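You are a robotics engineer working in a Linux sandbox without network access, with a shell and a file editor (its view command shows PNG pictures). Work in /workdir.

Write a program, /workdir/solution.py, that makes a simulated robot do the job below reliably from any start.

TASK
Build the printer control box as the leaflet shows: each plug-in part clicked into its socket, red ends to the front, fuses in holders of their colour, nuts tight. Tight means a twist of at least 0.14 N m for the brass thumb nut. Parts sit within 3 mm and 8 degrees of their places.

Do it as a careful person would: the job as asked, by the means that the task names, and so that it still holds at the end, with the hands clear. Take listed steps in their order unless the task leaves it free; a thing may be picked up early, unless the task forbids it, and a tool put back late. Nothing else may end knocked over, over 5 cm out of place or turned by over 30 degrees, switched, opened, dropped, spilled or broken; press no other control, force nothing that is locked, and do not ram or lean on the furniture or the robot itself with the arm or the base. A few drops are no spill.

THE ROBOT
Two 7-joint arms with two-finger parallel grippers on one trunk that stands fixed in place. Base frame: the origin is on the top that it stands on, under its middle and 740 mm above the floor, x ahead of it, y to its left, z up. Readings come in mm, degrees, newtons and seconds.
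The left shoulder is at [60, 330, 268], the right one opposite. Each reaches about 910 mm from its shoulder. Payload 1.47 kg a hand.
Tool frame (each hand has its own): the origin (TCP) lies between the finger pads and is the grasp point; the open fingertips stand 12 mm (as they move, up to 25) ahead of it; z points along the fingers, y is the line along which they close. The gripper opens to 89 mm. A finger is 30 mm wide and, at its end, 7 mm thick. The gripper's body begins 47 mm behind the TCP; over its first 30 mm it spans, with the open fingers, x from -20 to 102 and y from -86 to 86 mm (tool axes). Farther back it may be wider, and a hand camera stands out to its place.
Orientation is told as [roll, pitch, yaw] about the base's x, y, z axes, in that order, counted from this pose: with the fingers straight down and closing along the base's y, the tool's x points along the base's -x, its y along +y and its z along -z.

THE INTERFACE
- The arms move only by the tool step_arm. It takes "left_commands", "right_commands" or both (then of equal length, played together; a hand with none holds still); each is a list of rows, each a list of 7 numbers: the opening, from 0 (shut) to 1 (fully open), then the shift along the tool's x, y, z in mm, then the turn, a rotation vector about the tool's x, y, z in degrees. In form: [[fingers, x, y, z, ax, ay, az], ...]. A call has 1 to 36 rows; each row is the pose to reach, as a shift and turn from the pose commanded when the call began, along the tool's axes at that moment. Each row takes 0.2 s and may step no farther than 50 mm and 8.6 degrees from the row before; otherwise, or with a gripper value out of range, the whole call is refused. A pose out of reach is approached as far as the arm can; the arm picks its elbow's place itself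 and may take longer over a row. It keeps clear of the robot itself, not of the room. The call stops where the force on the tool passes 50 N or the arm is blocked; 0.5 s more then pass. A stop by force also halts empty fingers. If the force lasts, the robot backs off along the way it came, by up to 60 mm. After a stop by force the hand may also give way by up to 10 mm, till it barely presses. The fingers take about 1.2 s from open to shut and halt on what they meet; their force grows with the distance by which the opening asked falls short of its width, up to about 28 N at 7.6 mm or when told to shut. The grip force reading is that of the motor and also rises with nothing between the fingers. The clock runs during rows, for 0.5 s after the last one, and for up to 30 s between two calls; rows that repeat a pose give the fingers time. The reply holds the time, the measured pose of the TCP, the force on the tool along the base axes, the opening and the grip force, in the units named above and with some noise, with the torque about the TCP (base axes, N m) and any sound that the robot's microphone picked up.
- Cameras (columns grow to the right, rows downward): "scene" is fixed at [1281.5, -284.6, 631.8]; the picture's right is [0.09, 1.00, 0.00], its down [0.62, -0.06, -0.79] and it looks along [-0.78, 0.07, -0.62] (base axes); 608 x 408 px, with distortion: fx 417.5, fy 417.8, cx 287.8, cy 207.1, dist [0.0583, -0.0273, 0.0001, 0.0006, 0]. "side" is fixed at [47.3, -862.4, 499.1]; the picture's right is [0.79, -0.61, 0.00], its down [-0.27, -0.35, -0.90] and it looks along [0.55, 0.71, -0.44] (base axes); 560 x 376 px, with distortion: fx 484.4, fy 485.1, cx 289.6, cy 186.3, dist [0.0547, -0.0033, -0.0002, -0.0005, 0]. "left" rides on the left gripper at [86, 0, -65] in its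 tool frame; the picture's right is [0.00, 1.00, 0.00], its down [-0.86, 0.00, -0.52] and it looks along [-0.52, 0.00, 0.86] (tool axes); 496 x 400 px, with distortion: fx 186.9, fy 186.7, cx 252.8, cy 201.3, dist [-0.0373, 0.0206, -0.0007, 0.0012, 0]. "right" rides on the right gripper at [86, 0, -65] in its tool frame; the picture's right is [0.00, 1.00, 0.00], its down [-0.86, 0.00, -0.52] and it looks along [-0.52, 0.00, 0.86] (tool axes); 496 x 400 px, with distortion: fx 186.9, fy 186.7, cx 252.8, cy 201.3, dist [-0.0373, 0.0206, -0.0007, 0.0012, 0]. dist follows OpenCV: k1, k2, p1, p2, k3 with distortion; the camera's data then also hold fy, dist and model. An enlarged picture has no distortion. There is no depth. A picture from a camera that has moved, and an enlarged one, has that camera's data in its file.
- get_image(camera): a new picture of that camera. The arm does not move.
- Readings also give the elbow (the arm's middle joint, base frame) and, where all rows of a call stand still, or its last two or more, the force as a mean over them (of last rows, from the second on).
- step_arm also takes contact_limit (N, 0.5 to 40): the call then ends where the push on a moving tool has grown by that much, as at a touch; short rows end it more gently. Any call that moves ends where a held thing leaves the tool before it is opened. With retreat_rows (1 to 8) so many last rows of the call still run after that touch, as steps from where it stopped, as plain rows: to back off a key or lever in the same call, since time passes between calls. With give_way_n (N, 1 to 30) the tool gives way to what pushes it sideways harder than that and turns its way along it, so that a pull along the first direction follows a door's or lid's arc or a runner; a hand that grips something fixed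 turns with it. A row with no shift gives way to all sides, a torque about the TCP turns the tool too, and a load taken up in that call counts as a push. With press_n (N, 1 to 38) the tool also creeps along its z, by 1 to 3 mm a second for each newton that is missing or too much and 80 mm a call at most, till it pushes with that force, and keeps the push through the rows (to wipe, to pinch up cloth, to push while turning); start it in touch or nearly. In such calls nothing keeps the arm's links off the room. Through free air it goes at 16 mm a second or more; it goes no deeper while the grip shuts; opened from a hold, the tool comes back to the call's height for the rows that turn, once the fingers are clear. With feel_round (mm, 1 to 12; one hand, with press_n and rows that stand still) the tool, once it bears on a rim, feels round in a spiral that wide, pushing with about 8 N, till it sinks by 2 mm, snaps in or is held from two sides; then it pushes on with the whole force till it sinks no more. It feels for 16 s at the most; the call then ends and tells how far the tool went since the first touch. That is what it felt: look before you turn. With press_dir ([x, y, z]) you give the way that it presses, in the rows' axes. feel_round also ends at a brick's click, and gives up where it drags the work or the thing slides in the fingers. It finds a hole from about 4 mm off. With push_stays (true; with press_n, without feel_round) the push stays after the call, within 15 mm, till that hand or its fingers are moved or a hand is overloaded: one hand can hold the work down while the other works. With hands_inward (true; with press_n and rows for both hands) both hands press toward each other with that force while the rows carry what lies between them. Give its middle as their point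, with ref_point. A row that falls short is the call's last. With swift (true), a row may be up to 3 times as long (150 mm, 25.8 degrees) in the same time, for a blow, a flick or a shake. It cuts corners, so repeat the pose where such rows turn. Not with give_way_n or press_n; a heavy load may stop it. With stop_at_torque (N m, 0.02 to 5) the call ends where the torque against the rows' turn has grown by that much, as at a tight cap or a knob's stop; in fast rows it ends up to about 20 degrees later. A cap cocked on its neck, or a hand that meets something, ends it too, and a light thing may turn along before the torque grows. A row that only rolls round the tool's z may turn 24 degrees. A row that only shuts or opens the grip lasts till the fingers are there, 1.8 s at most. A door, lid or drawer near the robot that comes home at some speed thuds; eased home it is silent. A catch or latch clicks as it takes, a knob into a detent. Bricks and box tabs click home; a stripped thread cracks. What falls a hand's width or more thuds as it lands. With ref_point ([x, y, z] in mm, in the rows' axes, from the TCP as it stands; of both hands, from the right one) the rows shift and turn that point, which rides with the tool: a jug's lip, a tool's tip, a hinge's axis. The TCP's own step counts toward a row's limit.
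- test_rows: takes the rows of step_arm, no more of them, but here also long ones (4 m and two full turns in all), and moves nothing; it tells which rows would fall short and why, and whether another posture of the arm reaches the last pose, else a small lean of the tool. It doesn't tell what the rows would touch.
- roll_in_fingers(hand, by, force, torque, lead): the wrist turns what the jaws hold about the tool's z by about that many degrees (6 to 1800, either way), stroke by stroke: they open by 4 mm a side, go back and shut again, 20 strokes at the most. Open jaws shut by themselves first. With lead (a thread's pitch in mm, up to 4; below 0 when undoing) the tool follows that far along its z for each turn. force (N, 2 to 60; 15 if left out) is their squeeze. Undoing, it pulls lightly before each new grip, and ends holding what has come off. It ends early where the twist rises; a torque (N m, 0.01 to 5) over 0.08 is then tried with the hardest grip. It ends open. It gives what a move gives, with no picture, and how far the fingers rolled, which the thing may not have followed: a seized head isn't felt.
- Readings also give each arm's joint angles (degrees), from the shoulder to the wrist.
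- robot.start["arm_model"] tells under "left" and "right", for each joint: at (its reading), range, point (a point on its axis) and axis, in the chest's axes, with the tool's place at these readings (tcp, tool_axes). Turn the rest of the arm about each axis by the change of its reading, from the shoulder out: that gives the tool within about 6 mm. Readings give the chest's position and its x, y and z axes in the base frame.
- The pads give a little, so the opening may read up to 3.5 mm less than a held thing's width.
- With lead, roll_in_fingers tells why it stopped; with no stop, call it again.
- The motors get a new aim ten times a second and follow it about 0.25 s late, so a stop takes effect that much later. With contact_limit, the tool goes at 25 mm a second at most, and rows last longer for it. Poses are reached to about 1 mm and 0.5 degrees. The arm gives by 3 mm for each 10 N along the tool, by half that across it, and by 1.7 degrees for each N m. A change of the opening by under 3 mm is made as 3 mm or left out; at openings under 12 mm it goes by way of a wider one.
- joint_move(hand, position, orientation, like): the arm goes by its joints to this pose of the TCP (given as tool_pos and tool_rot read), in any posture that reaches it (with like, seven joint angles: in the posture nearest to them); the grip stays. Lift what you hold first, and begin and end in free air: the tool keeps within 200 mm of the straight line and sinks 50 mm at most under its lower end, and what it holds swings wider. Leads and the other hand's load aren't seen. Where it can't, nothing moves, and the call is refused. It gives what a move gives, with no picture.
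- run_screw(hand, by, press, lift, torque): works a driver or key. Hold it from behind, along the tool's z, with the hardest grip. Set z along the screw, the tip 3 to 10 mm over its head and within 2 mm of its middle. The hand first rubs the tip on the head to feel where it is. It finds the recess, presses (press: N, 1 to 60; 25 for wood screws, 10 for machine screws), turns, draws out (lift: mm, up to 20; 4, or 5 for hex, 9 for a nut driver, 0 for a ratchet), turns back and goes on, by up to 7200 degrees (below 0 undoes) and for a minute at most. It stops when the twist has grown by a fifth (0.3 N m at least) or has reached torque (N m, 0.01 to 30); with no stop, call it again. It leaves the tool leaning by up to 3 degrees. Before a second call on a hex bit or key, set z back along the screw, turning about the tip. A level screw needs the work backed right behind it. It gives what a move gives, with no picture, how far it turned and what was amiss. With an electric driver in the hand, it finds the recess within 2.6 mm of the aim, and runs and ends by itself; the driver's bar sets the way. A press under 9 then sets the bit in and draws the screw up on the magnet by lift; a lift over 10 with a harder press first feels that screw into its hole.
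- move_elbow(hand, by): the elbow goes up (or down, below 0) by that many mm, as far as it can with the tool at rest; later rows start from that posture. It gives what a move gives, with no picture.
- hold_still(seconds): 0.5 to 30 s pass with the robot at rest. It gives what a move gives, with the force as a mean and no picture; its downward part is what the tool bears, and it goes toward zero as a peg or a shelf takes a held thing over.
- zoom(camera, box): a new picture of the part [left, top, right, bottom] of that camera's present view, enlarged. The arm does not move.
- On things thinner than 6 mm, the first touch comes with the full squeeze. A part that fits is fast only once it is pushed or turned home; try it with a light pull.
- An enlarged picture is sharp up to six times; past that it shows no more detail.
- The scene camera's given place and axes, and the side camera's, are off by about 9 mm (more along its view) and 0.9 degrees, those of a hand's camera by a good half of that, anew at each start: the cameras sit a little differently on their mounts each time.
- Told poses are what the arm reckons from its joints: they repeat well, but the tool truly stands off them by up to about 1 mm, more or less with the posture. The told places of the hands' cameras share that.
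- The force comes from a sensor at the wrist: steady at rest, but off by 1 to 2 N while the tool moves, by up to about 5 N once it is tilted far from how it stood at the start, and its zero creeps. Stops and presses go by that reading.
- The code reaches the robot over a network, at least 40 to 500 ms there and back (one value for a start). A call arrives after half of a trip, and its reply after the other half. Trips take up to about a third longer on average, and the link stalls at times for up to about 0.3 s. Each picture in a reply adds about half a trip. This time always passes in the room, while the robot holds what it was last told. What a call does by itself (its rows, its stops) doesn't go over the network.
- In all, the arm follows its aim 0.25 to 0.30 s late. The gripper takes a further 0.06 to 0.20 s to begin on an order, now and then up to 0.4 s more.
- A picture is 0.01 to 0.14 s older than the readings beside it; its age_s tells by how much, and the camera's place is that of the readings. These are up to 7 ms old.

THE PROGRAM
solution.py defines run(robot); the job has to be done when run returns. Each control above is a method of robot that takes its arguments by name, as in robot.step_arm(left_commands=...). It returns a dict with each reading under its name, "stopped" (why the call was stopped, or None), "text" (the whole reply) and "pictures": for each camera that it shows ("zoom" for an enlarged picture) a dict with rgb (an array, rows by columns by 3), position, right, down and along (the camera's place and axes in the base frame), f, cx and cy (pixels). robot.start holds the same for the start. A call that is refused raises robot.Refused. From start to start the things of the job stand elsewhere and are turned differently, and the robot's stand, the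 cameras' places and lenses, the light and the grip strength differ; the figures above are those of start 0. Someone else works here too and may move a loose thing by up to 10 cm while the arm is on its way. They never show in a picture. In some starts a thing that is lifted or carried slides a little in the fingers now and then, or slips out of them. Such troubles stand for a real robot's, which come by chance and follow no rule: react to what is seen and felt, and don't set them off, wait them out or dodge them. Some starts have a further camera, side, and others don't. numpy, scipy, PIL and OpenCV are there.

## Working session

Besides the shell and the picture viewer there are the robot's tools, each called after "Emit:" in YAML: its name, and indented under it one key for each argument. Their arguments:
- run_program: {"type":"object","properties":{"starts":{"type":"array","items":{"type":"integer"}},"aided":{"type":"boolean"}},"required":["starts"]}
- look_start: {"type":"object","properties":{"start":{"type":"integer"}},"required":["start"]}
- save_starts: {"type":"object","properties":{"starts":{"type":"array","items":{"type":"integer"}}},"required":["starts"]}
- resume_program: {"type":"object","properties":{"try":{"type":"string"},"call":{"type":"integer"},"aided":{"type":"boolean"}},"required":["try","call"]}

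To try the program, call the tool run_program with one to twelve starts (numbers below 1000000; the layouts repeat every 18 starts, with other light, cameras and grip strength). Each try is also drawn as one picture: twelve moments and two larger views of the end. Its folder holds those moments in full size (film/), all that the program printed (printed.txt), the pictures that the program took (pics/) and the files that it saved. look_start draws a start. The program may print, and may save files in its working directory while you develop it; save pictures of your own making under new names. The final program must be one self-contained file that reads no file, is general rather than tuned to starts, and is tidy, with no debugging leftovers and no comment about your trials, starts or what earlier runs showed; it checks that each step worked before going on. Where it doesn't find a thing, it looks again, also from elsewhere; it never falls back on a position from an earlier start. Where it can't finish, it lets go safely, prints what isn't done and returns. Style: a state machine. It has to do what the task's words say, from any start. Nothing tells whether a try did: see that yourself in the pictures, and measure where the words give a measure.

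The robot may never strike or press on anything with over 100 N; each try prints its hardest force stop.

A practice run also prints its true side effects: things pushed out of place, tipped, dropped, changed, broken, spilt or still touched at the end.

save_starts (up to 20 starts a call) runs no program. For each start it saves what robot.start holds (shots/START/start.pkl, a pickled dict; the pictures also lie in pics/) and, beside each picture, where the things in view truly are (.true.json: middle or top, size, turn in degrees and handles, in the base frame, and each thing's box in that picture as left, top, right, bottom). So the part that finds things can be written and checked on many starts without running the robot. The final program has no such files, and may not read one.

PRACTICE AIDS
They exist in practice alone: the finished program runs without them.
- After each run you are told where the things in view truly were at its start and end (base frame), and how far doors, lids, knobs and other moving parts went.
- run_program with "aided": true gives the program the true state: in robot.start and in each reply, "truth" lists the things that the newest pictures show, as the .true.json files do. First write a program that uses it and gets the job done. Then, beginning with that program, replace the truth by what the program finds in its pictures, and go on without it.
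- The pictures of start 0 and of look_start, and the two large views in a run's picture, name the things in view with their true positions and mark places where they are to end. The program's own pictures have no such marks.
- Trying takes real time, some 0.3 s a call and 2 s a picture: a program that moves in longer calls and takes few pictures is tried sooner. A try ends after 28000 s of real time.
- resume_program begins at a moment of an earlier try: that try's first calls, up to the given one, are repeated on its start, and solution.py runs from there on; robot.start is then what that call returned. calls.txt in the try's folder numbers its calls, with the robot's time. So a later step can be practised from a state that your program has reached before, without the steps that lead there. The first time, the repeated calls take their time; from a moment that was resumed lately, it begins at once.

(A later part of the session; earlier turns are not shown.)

```bash
cd /workdir && cat > dev/sum.sh <<'EOF'
#!/bin/bash
# sum.sh RUN : short digest
for d in /workdir/runs/$1*; do echo "## $(basename $d)"; grep -E "^[^ ]|insert ->|heard|REFUSED|passed its" $d/log.txt | sed -E 's/ cpu.*//; s/  insert -> tool frame/ /; s/clicked //; s/^ +(#[0-9]+) [0-9]+s ([a-z_]+).* (p[0-9.]+) .*(heard: [a-z]+).*/\1 \2 \3 \4/' | cut -c1-${2:-130} | tr '\n' ' ' | sed 's/== /\n/g'; echo; done
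EOF
chmod +x dev/sum.sh; dev/sum.sh 017
```

```text
## 017_start0

mainboard call 59 t 67   (-0.5 0.2 0.6) False 
driver 1 call 88 t 148 driver 1: the pose is out of reach 
driver 1 call 118 t 206 driver 1: the pose is out of reach 
driver 1 call 125 t 219 driver 1: the pose is out of reach 
driver 2 call 132 t 232 driver 2: the pose is out of reach 
driver 2 call 139 t 245 driver 2: the pose is out of reach 
driver 2 call 146 t 257 driver 2: the pose is out of reach 
relay call 153 t 269 relay: the part is no longer where it was 
relay call 162 t 289 relay: the part is no longer where it was 
relay call 171 t 312 relay: the part is no longer where it was 
wifi call 180 t 334 #206 insert p20 heard: snap   (-0.6 0.7 0.2) True 
terminal 1 call 211 t 386    REFUSED joint_move was refused: it found no way there; nothing moved [-11.7 -22.7  21.2 168.9  39.1  12.9 142.5] [ -24.   49.   #286 insert p19.8 heard: snap   (-0.0 -0.1 -0.0) True 
None call 291 t 538 END 537.6 
## 017_start1

mainboard call 59 t 57   (-0.5 0.4 0.4) False 
terminal 1 call 88 t 130   (-0.5 -1.2 1.7) False #150 push_home p21.7 heard: snap 
yellow fuse call 154 t 239 yellow fuse: the part stays 7 mm above its seat 
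yellow fuse call 204 t 317 yellow fuse: the part stays 6 mm above its seat 
yellow fuse call 254 t 397 yellow fuse: the part stays 6 mm above its seat 
red fuse call 304 t 473 red fuse: the pose is out of reach 
red fuse call 330 t 511   (0.7 -0.8 1.3) False red fuse: there is no place to look from 
red fuse call 369 t 576 red fuse: the part stays 6 mm above its seat red fuse: the part met something 4 mm above the board 
grommet 1 call 422 t 655   (-0.2 -0.9 -0.2) False 
grommet 2 call 466 t 723   (-0.2 0.4 0.7) False 
None call 506 t 787 END 787.4 
## 017_start15

lid call 60 t 50   (-1.2 -0.1 1.7) False 
nut 1 call 98 t 144 nut 1: the fingers did not shut on the part as planned 
nut 1 call 113 t 168 nut 1: the fingers did not shut on the part as planned 
nut 1 call 127 t 190 nut 1: the fingers did not shut on the part as planned 
fan call 141 t 212   (0.0 -1.2 0.4) False #176 push_home p30.2 heard: snap 
guard call 180 t 272   (-0.8 0.6 2.8) False #240 push_home p29.8 heard: snap 
None call 244 t 375 END 374.7 
## 017_start8

grommet 1 call 59 t 51   (0.6 1.9 0.9) False 
grommet 2 call 100 t 146   (0.2 -0.5 0.5) False 
lid call 138 t 206 lid: the part is no longer where it was 
lid call 147 t 219 lid: the part is not where it was seen 
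lid call 153 t 228 lid: the part is not where it was seen 
nut 1 call 158 t 234 nut 1: the fingers did not shut on the part as planned 
nut 1 call 171 t 257 nut 1: the fingers did not shut on the part as planned 
nut 1 call 185 t 279 nut 1: the fingers did not shut on the part as planned 
None call 199 t 300 END 300.4 
## 017_start9

lid call 59 t 38    REFUSED joint_move was refused: it found no way there; nothing moved [ 27.3  12.7   0.8 106.8  27.3  -0.5 -10.8] [ 34.  -4.   1    REFUSED joint_move was refused: it found no way there; nothing moved [ 34.8   4.1  -4.  118.2  66.7 -15.8 -46.1] [ 34.  -4.   1   (-1.4 2.2 -0.3) False 
nut 1 call 102 t 131 nut 1: the fingers did not shut on the part as planned 
nut 1 call 116 t 152 nut 1: the fingers did not shut on the part as planned 
nut 1 call 130 t 171 nut 1: the fingers did not shut on the part as planned 
nut 2 call 144 t 191 nut 2: the fingers did not shut on the part as planned 
nut 2 call 158 t 210 nut 2: the fingers did not shut on the part as planned 
nut 2 call 172 t 230 nut 2: the fingers did not shut on the part as planned 
fan call 186 t 251 #213 insert p20.1 heard: snap   (-2.3 0.2 0.7) True 
guard call 218 t 289 guard: the part met something 7 mm above the board guard: the pose is out of reach guard: the pose is out of reach guard: the pose is out of reach guard: the pose is out of reach guard: the pose is out of reach guard: the pose is out of reach END 324.1 
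```

```bash
cd /workdir && cat > dev/show.sh <<'EOF'
#!/bin/bash
# show.sh RUN_start from to
awk -v a=$2 -v b=$3 '/^   #/{n=substr($1,2)+0} n>=a&&n<=b' /workdir/runs/$1/log.txt | grep -v "${4:-zzzz}" | sed -E 's/^ +//; s/ (step|join) / /; s/ [0-9]+s / /; s/ +/ /g' | cut -c1-${5:-170}
EOF
chmod +x dev/show.sh; S=dev/show.sh; $S 017_start1 160 186 'travel'; echo; $S 017_start1 349 368 'travel'; echo;  $S 017_start15 104 111 travel; grep -A6 "^  plan" runs/017_start0/log.txt | grep -B6 "^relay" | head -8 | cut -c1-150
```

```text
#160 take/set_opening (186.4 -64.7 70.8) F(-0.1 -0.1 -0.2) w29.3 
pic 67 take
refind 0.84 d(0.2 0.3 0.0)(-0.0 -0.1 -0.0) (184.7 -65.6 1.2) t0 y-0 err(-0.1 1.3 1.8) tt0
#163 take/approach c3.5 (184.7 -65.6 47.8) F(0.0 0.2 -0.2) w29.3 
#164 take/approach c3.5 (184.9 -65.6 41.7) F(-0.1 0.0 -0.1) w29.3 
#165 take/approach c3.5 (184.8 -65.6 38.2) F(-0.1 0.0 -0.2) w29.3 
#166 take/set_opening (184.8 -65.6 38.2) F(-0.1 0.1 -0.1) w18.8 
#167 take/take (184.7 -65.7 44.8) F(0.0 0.2 -0.4) w18.8 
#168 take/rise (184.3 -65.7 76.5) F(0.0 0.2 -0.5) w18.8 
pic 68 study_hold
study_hold 0.59 d(tool)(0.0 -0.3 0.0)(-0.0 0.0 -0.0) w18.8 err(0.4 0.7 2.1) tt0
pic 69 study_hold
study_hold 0.58 d(tool)(-0.5 0.2 0.0)(-0.0 0.2 -0.0) w18.8 err(-0.1 0.3 2.0) tt0
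pic 70 refind_host
refind_host 0.61 d(-1.1 -1.0 0.1)(-0.0 0.0 -0.1) (-1.7 -1.3 10.6) t0 y0 err(-1.0 0.2 1.0) tt0
#175 insert/approach c3.5 (46.7 -32.0 61.3) F(-0.1 0.0 -0.2) w18.8 
#176 insert/approach c3.5 (47.3 -31.9 57.4) F(0.0 -0.1 0.5) w18.8 
#177 insert/approach c3.5 (47.5 -32.1 55.8) F(-0.5 -0.2 0.1) w18.8 TOUCH6
#178 insert/press p3.8 (48.1 -32.3 55.9) F(-2.8 0.6 5.1) w18.8 
#179 insert/press p3.8 (47.9 -32.2 55.9) F(0.5 -0.8 2.7) w18.8 
#180 insert/press p3.8 (47.6 -32.4 55.8) F(0.6 1.7 4.2) w18.8 
#181 insert/press p3.8 (48.2 -32.4 55.7) F(-2.9 2.2 4.3) w18.8 
#182 insert/press p3.8 (48.3 -32.1 55.7) F(-2.4 -1.4 3.1) w18.8 
#183 insert/press p3.8 (47.9 -31.4 55.7) F(0.7 -1.1 2.9) w18.8 
#184 insert/press p3.8 (47.1 -31.3 55.7) F(1.7 0.3 4.0) w18.8 
#185 insert/press p3.8 (46.9 -32.8 55.7) F(0.4 2.9 4.7) w18.8 
#186 insert/press p3.8 (48.2 -32.7 55.7) F(-3.5 3.2 5.3) w18.8 

#349 take/take (44.7 -97.3 30.4) F(0.5 -0.9 -1.0) w18.8 
#350 take/rise (44.3 -97.7 62.6) F(0.5 -1.0 -1.0) w18.8 
pic 94 study_hold
study_hold 0.53 d(tool)(0.2 0.1 -0.1)(0.0 -1.3 -0.0) w18.8 err(-0.9 0.4 2.3) tt90
pic 95 study_hold
study_hold 0.55 d(tool)(0.1 -0.4 0.0)(0.0 0.3 -0.0) w18.8 err(0.8 0.0 1.9) tt1
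pic 96 refind_host
refind_host 0.63 d(-1.1 0.1 0.2)(-0.0 -0.0 0.1) (-1.1 0.1 0.2) t0 y0
#356 insert/approach c3.5 (154.5 -65.7 43.8) F(-0.3 -0.4 0.3) w18.8 
#357 insert/approach c3.5 (154.5 -66.0 39.6) F(-0.3 -0.3 0.5) w18.8 
#358 insert/approach c3.5 (155.1 -66.1 37.2) F(2.3 -0.2 1.0) w18.8 TOUCH6
#359 insert/press p4.1 (155.1 -66.4 37.3) F(0.7 -0.3 3.8) w18.8 
#360 insert/press p4.1 (154.9 -66.3 37.4) F(3.7 -1.9 3.3) w18.8 
#361 insert/press p4.1 (154.8 -66.5 37.4) F(4.2 0.4 4.3) w18.8 
#362 insert/press p4.1 (155.4 -66.6 36.8) F(0.9 0.4 4.0) w18.8 
#363 insert/press p4.1 (155.7 -65.1 33.2) F(-0.1 -2.4 1.2) w18.8 
#364 insert/press g1.5 p5.1 (155.7 -65.1 32.8) F(-0.2 -1.9 5.5) w18.8 
#365 insert/press g1.5 p1.1 (155.6 -65.2 32.8) F(0.2 -0.9 0.9) w18.8 
insert -> tool frame (0.7 -0.8 1.3) clicked False
#366 let_go/set_opening (155.6 -65.2 32.8) F(0.0 -0.5 0.6) w28.8 
#367 fit/rise (155.5 -65.3 64.7) F(-0.3 -0.4 0.4) w28.8 
#368 inspect/set_opening (155.3 -65.1 65.2) F(-0.4 -0.4 0.4) w88.8 
red fuse: there is no place to look from

#105 take/set_opening (94.7 121.5 63.9) F(-0.2 -0.1 -0.2) w28.9 
pic 56 take
refind 0.98 d(-0.0 0.2 -0.0)(-0.0 0.0 0.0) (95.4 119.9 -0.6) t1 y-8
#108 take/approach c3.5 (96.6 119.5 38.7) F(0.4 0.1 0.1) w28.9 
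#109 take/approach c3.5 (96.0 119.6 32.4) F(0.2 0.2 0.1) w28.9 
#110 take/approach c3.5 (95.7 119.7 29.1) F(0.1 0.0 -0.2) w28.9 
#111 take/set_opening (95.7 119.7 29.3) F(0.1 0.2 0.1) w21.6 
--
  plan w22 open32 40/40 c7.9 -> (101.6 -104.4 9.5) t90 y-150
   #159 283s take/set_opening step  (362.3 -74.7 97.8) F(0.4 0.2 0.3) w32.3 
   #160 286s travel/swing_to join  (377.7 -51.9 58.5) F(0.2 0.1 0.1) w32.3 
   pic 72 take
  refind 0.36 d(0.0 0.0 0.0)(0.0 0.0 0.0) (384.6 -41.4 -2.0) t90 y150 err(0.7 -1.2 1.3) tt90
relay: the part is no longer where it was
--
```

```bash
cd /workdir && ls && wc -l src/*.py
```

```text
dev
pics
runs
shots
solution.py
src
start0
    99 src/a_base.py
    84 src/b_kin.py
   148 src/c_shapes.py
   121 src/d_models.py
   148 src/e_vision.py
    95 src/f_colour.py
    96 src/g_boxes.py
    86 src/g_kinds.py
   151 src/h_search.py
   192 src/j_arm.py
    69 src/k_find.py
   215 src/l_bench.py
    84 src/m_eyes.py
   204 src/n_plan.py
   148 src/o_hands.py
   100 src/p_job.py
  2040 total
```

```bash
cd /workdir && cat src/a_base.py src/b_kin.py src/j_arm.py
```

```text
import itertools
import re
from collections import Counter
from dataclasses import dataclass, replace
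from functools import cache, cached_property, partial

import cv2
import numpy as np
from scipy import ndimage
from scipy.linalg import block_diag
from scipy.optimize import least_squares
from scipy.spatial import ConvexHull
from scipy.spatial.transform import Rotation

# ----------------------------------------------------------------------------
# Poses: 4 x 4 matrices, millimetres and degrees
# ----------------------------------------------------------------------------
EX, EY, EZ = np.eye(3)
DOWN = np.diag([-1.0, 1.0, -1.0])  # the tool's axes at roll = pitch = yaw = 0


def turn(axis, degrees):
    return Rotation.from_rotvec(np.asarray(axis, float) * np.radians(degrees)).as_matrix()


def pose(position=(0, 0, 0), axes=None):
    result = np.eye(4)
    result[:3, 3] = position
    if axes is not None:
        result[:3, :3] = axes
    return result


def inverse(T):
    return pose(-T[:3, :3].T @ T[:3, 3], T[:3, :3].T)


def apply(T, points):
    return np.asarray(points, float) @ T[:3, :3].T + T[:3, 3]


def shifted(T, offset):
    """T moved by an offset given in the base frame."""
    return pose(T[:3, 3] + offset, T[:3, :3])


def unit(v):
    return v / max(np.linalg.norm(v), 1e-9)


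def turn_vector(axes):
    return Rotation.from_matrix(axes).as_rotvec(degrees=True)


def angle_between(A, B):
    cosine = (np.sum(A[:3, :3] * B[:3, :3]) - 1) / 2
    return np.degrees(np.arccos(np.clip(cosine, -1, 1)))


def distance(A, B):
    return np.linalg.norm(A[:3, 3] - B[:3, 3])


def heading(v):
    return np.degrees(np.arctan2(v[1], v[0]))


def tilt_of(T):
    return np.degrees(np.arccos(np.clip(T[2, 2], -1, 1)))


def swing(a, b):
    """The smallest turn that takes direction a to direction b."""
    a, b = unit(np.asarray(a, float)), unit(np.asarray(b, float))
    axis = np.cross(a, b)
    if np.linalg.norm(axis) < 1e-6:
        axis = np.cross(a, EX if abs(a[0]) < 0.9 else EY)
    return turn(unit(axis), np.degrees(np.arccos(np.clip(a @ b, -1, 1))))


def between(A, B, share):
    step = turn_vector(A[:3, :3].T @ B[:3, :3])
    return pose(A[:3, 3] + share * (B[:3, 3] - A[:3, 3]), A[:3, :3] @ turn(step, share))


def nudge(step):
    """The pose for a small step: three shifts, then a turn vector in radians."""
    return pose(step[:3], Rotation.from_rotvec(step[3:6]).as_matrix())


def grid(xs, ys, z=0.0):
    x, y = np.meshgrid(xs, ys)
    return np.stack([x, y, np.broadcast_to(z, x.shape)], -1)


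class Setback(Exception):
    """A step did not work out; the state machine decides what follows."""


# ----------------------------------------------------------------------------
# Arm kinematics
# ----------------------------------------------------------------------------
class Kinematics:
    """Forward and inverse kinematics of one arm, for many postures at once."""

    def __init__(self, start, side):
        model = start["arm_model"][side]
        self.limits = np.array(model["range"], float)
        self.limits[3, 1] -= 6  # folded any further, the forearm meets the arm's own column
        self.points, self.axes = np.zeros((7, 3)), np.zeros((7, 3))
        back = pose(start["chest position"], np.array(start["chest axes"]).T)
        for i, (point, axis, at) in enumerate(zip(model["point"], model["axis"], model["at"])):
            axis = unit(np.array(axis))
            self.points[i], self.axes[i] = apply(back, point), back[:3, :3] @ axis
            undo = turn(axis, -at)
            back = back @ pose(point - undo @ point, undo)
        self.tool_at_zero = back @ pose(model["tcp"], np.array(model["tool_axes"]).T)
        self.shoulder = self.points[0]
        self.cross = np.array([np.cross(np.eye(3), axis) for axis in self.axes])
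        self.cross2 = self.cross @ self.cross

    def chain(self, joints):
        """Joint points, joint axes and tool poses for rows of joint angles."""
        angles = np.radians(np.atleast_2d(joints))[:, :, None, None]
        turns = np.eye(3) + np.sin(angles) * self.cross + (1 - np.cos(angles)) * self.cross2
        count = len(turns)
        points, axes = np.empty((count, 7, 3)), np.empty((count, 7, 3))
        R, at = np.broadcast_to(np.eye(3), (count, 3, 3)), self.points[0]
        for i in range(7):
            at = at + R @ (self.points[i] - self.points[max(i - 1, 0)])
            points[:, i], axes[:, i] = at, R @ self.axes[i]
            R = R @ turns[:, i]
        tools = np.tile(np.eye(4), (count, 1, 1))
        tools[:, :3, :3] = R @ self.tool_at_zero[:3, :3]
        tools[:, :3, 3] = at + R @ (self.tool_at_zero[:3, 3] - self.points[6])
        return points, axes, tools

    def elbow_up(self, goals):
        """First guesses: upper arm and forearm in an upright plane with the elbow on top; the wrist does the rest."""
        upper, fore = np.linalg.norm(self.points[[3, 4]] - self.points[[1, 3]], axis=1)
        wrists = goals[:, :3, 3] - (self.tool_at_zero[2, 3] - self.points[4, 2]) * goals[:, :3, 2] - self.shoulder
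        zero, senses = self.tool_at_zero[:3, :3], np.sign(self.axes.sum(1))
        for _ in range(3):
            joints, span = np.zeros((len(goals), 7)), np.clip(np.linalg.norm(wrists, axis=1), 150, 630)
            rise = np.arctan2(wrists[:, 2], np.hypot(*wrists.T[:2])) + np.arccos((upper**2 + span**2 - fore**2) / (2 * upper * span))
            joints[:, 0] = heading(wrists.T)
            joints[:, 1] = 79.8 - np.degrees(rise)
            joints[:, 3] = 202.9 - np.degrees(np.arccos((upper**2 + fore**2 - span**2) / (2 * upper * fore)))
            rest = zero @ self.chain(joints * senses)[2][:, :3, :3].transpose(0, 2, 1) @ goals[:, :3, :3] @ zero.T
            bend = np.where(np.abs(heading(rest[:, :, 2].T)) < 125, 1, -1)
            joints[:, 4] = heading(bend * rest[:, :, 2].T)
            joints[:, 5] = bend * np.degrees(np.arccos(np.clip(rest[:, 2, 2], -1, 1)))
            joints[:, 6] = -heading(-bend * rest[:, 2].T)
            points, _, tools = self.chain(joints * senses)
            wrists = goals[:, :3, 3] - tools[:, :3, 3] + points[:, 4] - self.shoulder
        return joints * senses

    def solve(self, goals, seeds=None, rounds=9, margin=6.0):
        """Joint angles for each goal, and whether they reach it."""
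        goals = np.asarray(goals).reshape(-1, 4, 4)
        low, high = self.limits[:, 0] + margin, self.limits[:, 1] - margin
        joints = np.clip(self.elbow_up(goals) if seeds is None else np.broadcast_to(seeds, (len(goals), 7)), low, high)
        for k in range(rounds + 1):
            points, axes, tools = self.chain(joints)
            slip = Rotation.from_matrix(goals[:, :3, :3] @ tools[:, :3, :3].transpose(0, 2, 1)).as_rotvec()
            error = np.hstack([(goals[:, :3, 3] - tools[:, :3, 3]) / 300, slip])
            size = np.linalg.norm(error, axis=1)
            if k == rounds or size.max() < 2e-4:
                break
            J = np.concatenate([np.cross(axes, tools[:, None, :3, 3] - points) / 300, axes], 2)
            gram = J.transpose(0, 2, 1) @ J + (1e-4 + 0.03 * size)[:, None, None] * np.eye(6)
            step = np.degrees(J @ np.linalg.solve(gram, error[:, :, None]))[:, :, 0]
            joints = np.clip(joints + step * np.minimum(1, 25 / (np.abs(step).max(1, keepdims=True) + 1e-9)), low, high)
        return joints, size < 2e-3


def strain(joints):
    """A cost for postures that are folded, stretched, twisted or near the end of a joint's range."""
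    easy_low, easy_high = np.array([-100, -25, -25, 45, -80, 15, -125]), np.array([100, 70, 25, 145, 80, 125, 125])
    beyond = np.maximum(np.maximum(easy_low - joints, joints - easy_high), 0)
    return np.sum((beyond / (15, 15, 25, 14, 50, 60, 35)) ** 2, axis=-1)


# ----------------------------------------------------------------------------
# Moving one arm
# ----------------------------------------------------------------------------
class Arm:
    """One arm with its hand and camera; poses are those of the TCP in the base frame."""

    def __init__(self, robot, side):
        self.robot, self.side = robot, side
        self.kinematics = Kinematics(robot.start, side)
        self.readings = dict(robot.start)
        self.lens = {name: value for name, value in robot.start["pictures"][side].items() if name != "rgb"}
        self.picture_size = np.array(robot.start["pictures"][side]["rgb"].shape[1::-1])
        self.aim = self.tool
        self.opening = FULL_OPENING
        self.correction = np.eye(4)  # from the camera's told pose to its true one
        self.load = None  # boxes of what the hand holds, in the tool's frame
        self.idle_force = np.zeros(3)  # what the wrist read when it last touched nothing
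        self.stopped = None
        self.clicked = False

    def reading(self, name):
        return np.array(self.readings[f"{self.side}_{name}"], float)

    @property
    def tool(self):
        return pose(self.reading("tool_pos"), Rotation.from_euler("xyz", self.reading("tool_rot"), degrees=True).as_matrix() @ DOWN)

    @property
    def joints(self):
        return self.reading("joint angles")

    @property
    def width(self):
        return float(self.reading("grip_width"))

    @property
    def force(self):
        return self.reading("contact_force")

    def call(self, control, **arguments):
        try:
            reply = getattr(self.robot, control)(**arguments)
        except self.robot.Refused as refusal:
            raise Setback(f"{control} was refused: {refusal}") from refusal
        self.readings.update(reply)
        self.stopped = reply.get("stopped")
        self.clicked |= bool(re.search("heard:.*(snap|click)", reply["text"]))
        return reply

    def play(self, poses, **options):
        """Runs the poses as rows; whether they ran to their end."""
        for first in range(0, len(poses), 36):
            batch, back = poses[first:first + 36], inverse(self.aim)
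            steps = [back @ T for T in batch]
            rows = [[float(v) for v in (self.opening / FULL_OPENING, *s[:3, 3], *turn_vector(s[:3, :3]))] for s in steps]
            self.call("step_arm", **{f"{self.side}_commands": rows}, **options)
            astray = distance(self.tool, batch[-1]) > 12 or angle_between(self.tool, batch[-1]) > 4
            self.aim = self.tool if self.stopped or astray or "press_n" in options else batch[-1]
            if self.stopped or astray:
                return False
        return True

    def line(self, *goals, stride=40.0, rest=0, **options):
        """Goes straight through the goals; whether it got there."""
        poses = [self.aim]
        for goal in goals:
            start = poses[-1]
            count = int(max(distance(start, goal) / stride, angle_between(start, goal) / 8.0)) + 1
            poses += [between(start, goal, (k + 1) / count) for k in range(count)]
        return self.play(poses[1:] + poses[-1:] * rest, **options)

    def shift(self, offset, **options):
        return self.line(shifted(self.aim, offset), **options)

    def approach(self, goal, way, heights, touch=3.5):
        """Closes in on a goal, leg by leg, taking out what the joints' friction leaves; how far short of it the tool ends."""
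        self.idle_force, bias = self.force, np.zeros(3)
        for height in heights:
            wanted = shifted(goal, height * way)
            if not self.line(shifted(wanted, bias), stride=np.clip(distance(wanted, self.aim) / 6, 1, 4), contact_limit=touch):
                break
            bias += 0.6 * (wanted[:3, 3] - self.tool[:3, 3])
        return (self.tool[:3, 3] - goal[:3, 3]) @ way

    def press(self, force, slides=None):
        """Pushes down with a force, either sliding along a path or giving way to all sides."""
        options = {"press_n": float(np.clip(force + self.idle_force[2], 1, 38)), "press_dir": (-self.aim[2, :3]).tolist()}
        if slides is None:
            self.play([self.aim] * 6, give_way_n=1.5, **options)
        else:
            self.play([shifted(self.aim, slide) for slide in slides], **options)

    def set_opening(self, opening):
        opening = float(np.clip(opening, 0, FULL_OPENING))
        if abs(opening - self.opening) > 0.5:
            self.opening = opening
            self.play([self.aim])

    def swing_to(self, goal, joints, halvings=3):
        """Turns the joints evenly into a posture, in pieces along which the tool keeps near a straight line."""
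        postures = np.linspace(self.joints, joints, 9)
        tools = self.kinematics.chain(postures)[2]
        bulge = tools[:, :3, 3] - np.linspace(tools[0, :3, 3], tools[-1, :3, 3], 9)
        if not halvings or (np.abs(bulge).max() < 100 and bulge[:, 2].min() > -35):
            rotation = Rotation.from_matrix(goal[:3, :3] @ DOWN).as_euler("xyz", degrees=True)
            try:
                self.call("joint_move", hand=self.side, position=goal[:3, 3].tolist(), orientation=rotation.tolist(), like=joints.tolist())
            except Setback:
                if not halvings:
                    raise
            else:
                self.aim = self.tool if self.stopped or distance(self.tool, goal) > 4 else goal
                if self.aim is not goal:
                    raise Setback(f"the arm did not get there: {self.stopped}")
                return
        self.swing_to(tools[4], postures[4], halvings - 1)
        self.swing_to(goal, joints, halvings - 1)

    def fold_away(self):
        """Raises the forearm, which leaves the upper arm where it stands."""
        postures = self.joints + np.arange(0, 100, 5.0)[:, None] * np.array([0, 0, 0, -1, 0, 1, 0])
        postures = np.clip(postures, self.kinematics.limits[:, 0] + 8, self.kinematics.limits[:, 1] - [8, 8, 8, 8, 8, 50, 8])
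        postures[:, :3] = self.joints[:3]
        points, _, tools = self.kinematics.chain(postures)
        best = np.argmax(np.minimum(points[:, 4, 2] - points[:, 3, 2], 300))
        self.swing_to(tools[best], postures[best])

    def bulk(self):
        hand = hand_boxes(self.width)
        return hand if self.load is None else Boxes.join([hand, self.load])

    def raised(self, T, level):
        """T lifted to a level, and drawn toward the middle of the arm's reach."""
        outward = (T[:3, 3] - self.kinematics.shoulder) * (1, 1, 0)
        drift = np.interp(np.linalg.norm(outward), (200, 300, 620, 800), (0.5, 0, 0, -0.6))
        return shifted(T, max(level - T[2, 3], 0) * (EZ + drift * unit(outward)))

    def sweep_is_clear(self, start, end, obstacles, margin):
        count = int(np.abs(end - start) @ [1, 1, 0.7, 0.7, 0.4, 0.4, 0.2] / 3) + 2
        points, _, tools = self.kinematics.chain(np.linspace(start, end, count))
        bulk = self.bulk()
        return all(bulk.at(tools[k]).clearance(obstacles, enough=margin + 1)[0] > margin for k in range(-1, count - 1)) and all(
            link_boxes(points[k]).clearance(obstacles, enough=1.0)[0] > -25 for k in range(2, count - 1, 3))

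    def route(self, start, start_joints, goal, joints, obstacles, margin):
        """The lowest pair of poses over start and goal between which the arm swings freely."""
        low, high = sorted((start[2, 3], goal[2, 3]))
        for level in [low + rise for rise in (0, 30, 70) if low + rise < high] + [high + rise for rise in (0, 25, 50, 90, 150)]:
            ends = [self.raised(T, level) for T in (start, goal)]
            postures, reached = self.kinematics.solve(ends, np.array([start_joints, joints]), margin=1.0)
            if reached.all() and self.sweep_is_clear(*postures, obstacles, margin):
                return (*ends, postures[1], goal)
        return None

    def travel(self, goal, obstacles, joints=None):
        """Rises as far as needed, swings over into the elbow-up posture and comes down on the goal."""
        if joints is None:
            (joints,), (reached,) = self.kinematics.solve(goal)
            if not reached:
                raise Setback("the pose is out of reach")
        halfway = np.array([0, 0, 0, 115, 0, 65, 0]) + (self.joints + joints) / 2 * [1, 0, 0, 0, 0, 0, 1]
        via = self.kinematics.chain(halfway)[2][0]
        stops = [(self.aim, self.joints), (via, halfway), (goal, joints)]
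        for margin, path in ((10, stops[::2]), (10, stops), (2, stops[::2]), (2, stops), (-8, stops)):
            legs = [self.route(*a, *b, obstacles, margin) for a, b in zip(path, path[1:])]
            if all(legs):
                break
        else:
            raise Setback("there is no clear way")
        for over_start, over_end, posture, end in legs:
            if distance(over_start, self.aim) > 1 and not self.line(over_start):
                raise Setback(f"the arm could not rise: {self.stopped}")
            self.swing_to(over_end, posture)
            if distance(over_end, end) > 1 and not self.line(end):
                raise Setback(f"the arm could not come down: {self.stopped}")

    def look(self, points, border=4.0):
        """An enlarged picture of the hand's camera that takes in the points."""
        lens, size = self.lens, self.picture_size
        local = apply(inverse(self.tool @ CAMERA_MOUNT @ self.correction), points)
        depth = np.maximum(local[:, 2:], 20)
        flat = np.clip(local[:, :2] / depth, -1.4, 1.4)
        squared = np.minimum(np.sum(flat**2, 1, keepdims=True), 2.0)
        k1, k2 = lens.get("dist", (0, 0))[:2]
        pixels = (lens["cx"], lens["cy"]) + lens["f"] * flat * (1 + k1 * squared + k2 * squared**2)
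        low, high = (pixels - lens["f"] * border / depth).min(0), (pixels + lens["f"] * border / depth).max(0)
        half = size / 2 * np.clip(np.max((high - low) / size), 1 / 6, 1)
        middle = np.clip((low + high) / 2, half, size - half)
        box = [int(round(v)) for v in (*(middle - half), *(middle + half))]
        return View(self.call("zoom", camera=self.side, box=box)["pictures"]["zoom"], self.correction, hand_boxes(self.width).at(self.tool))
```

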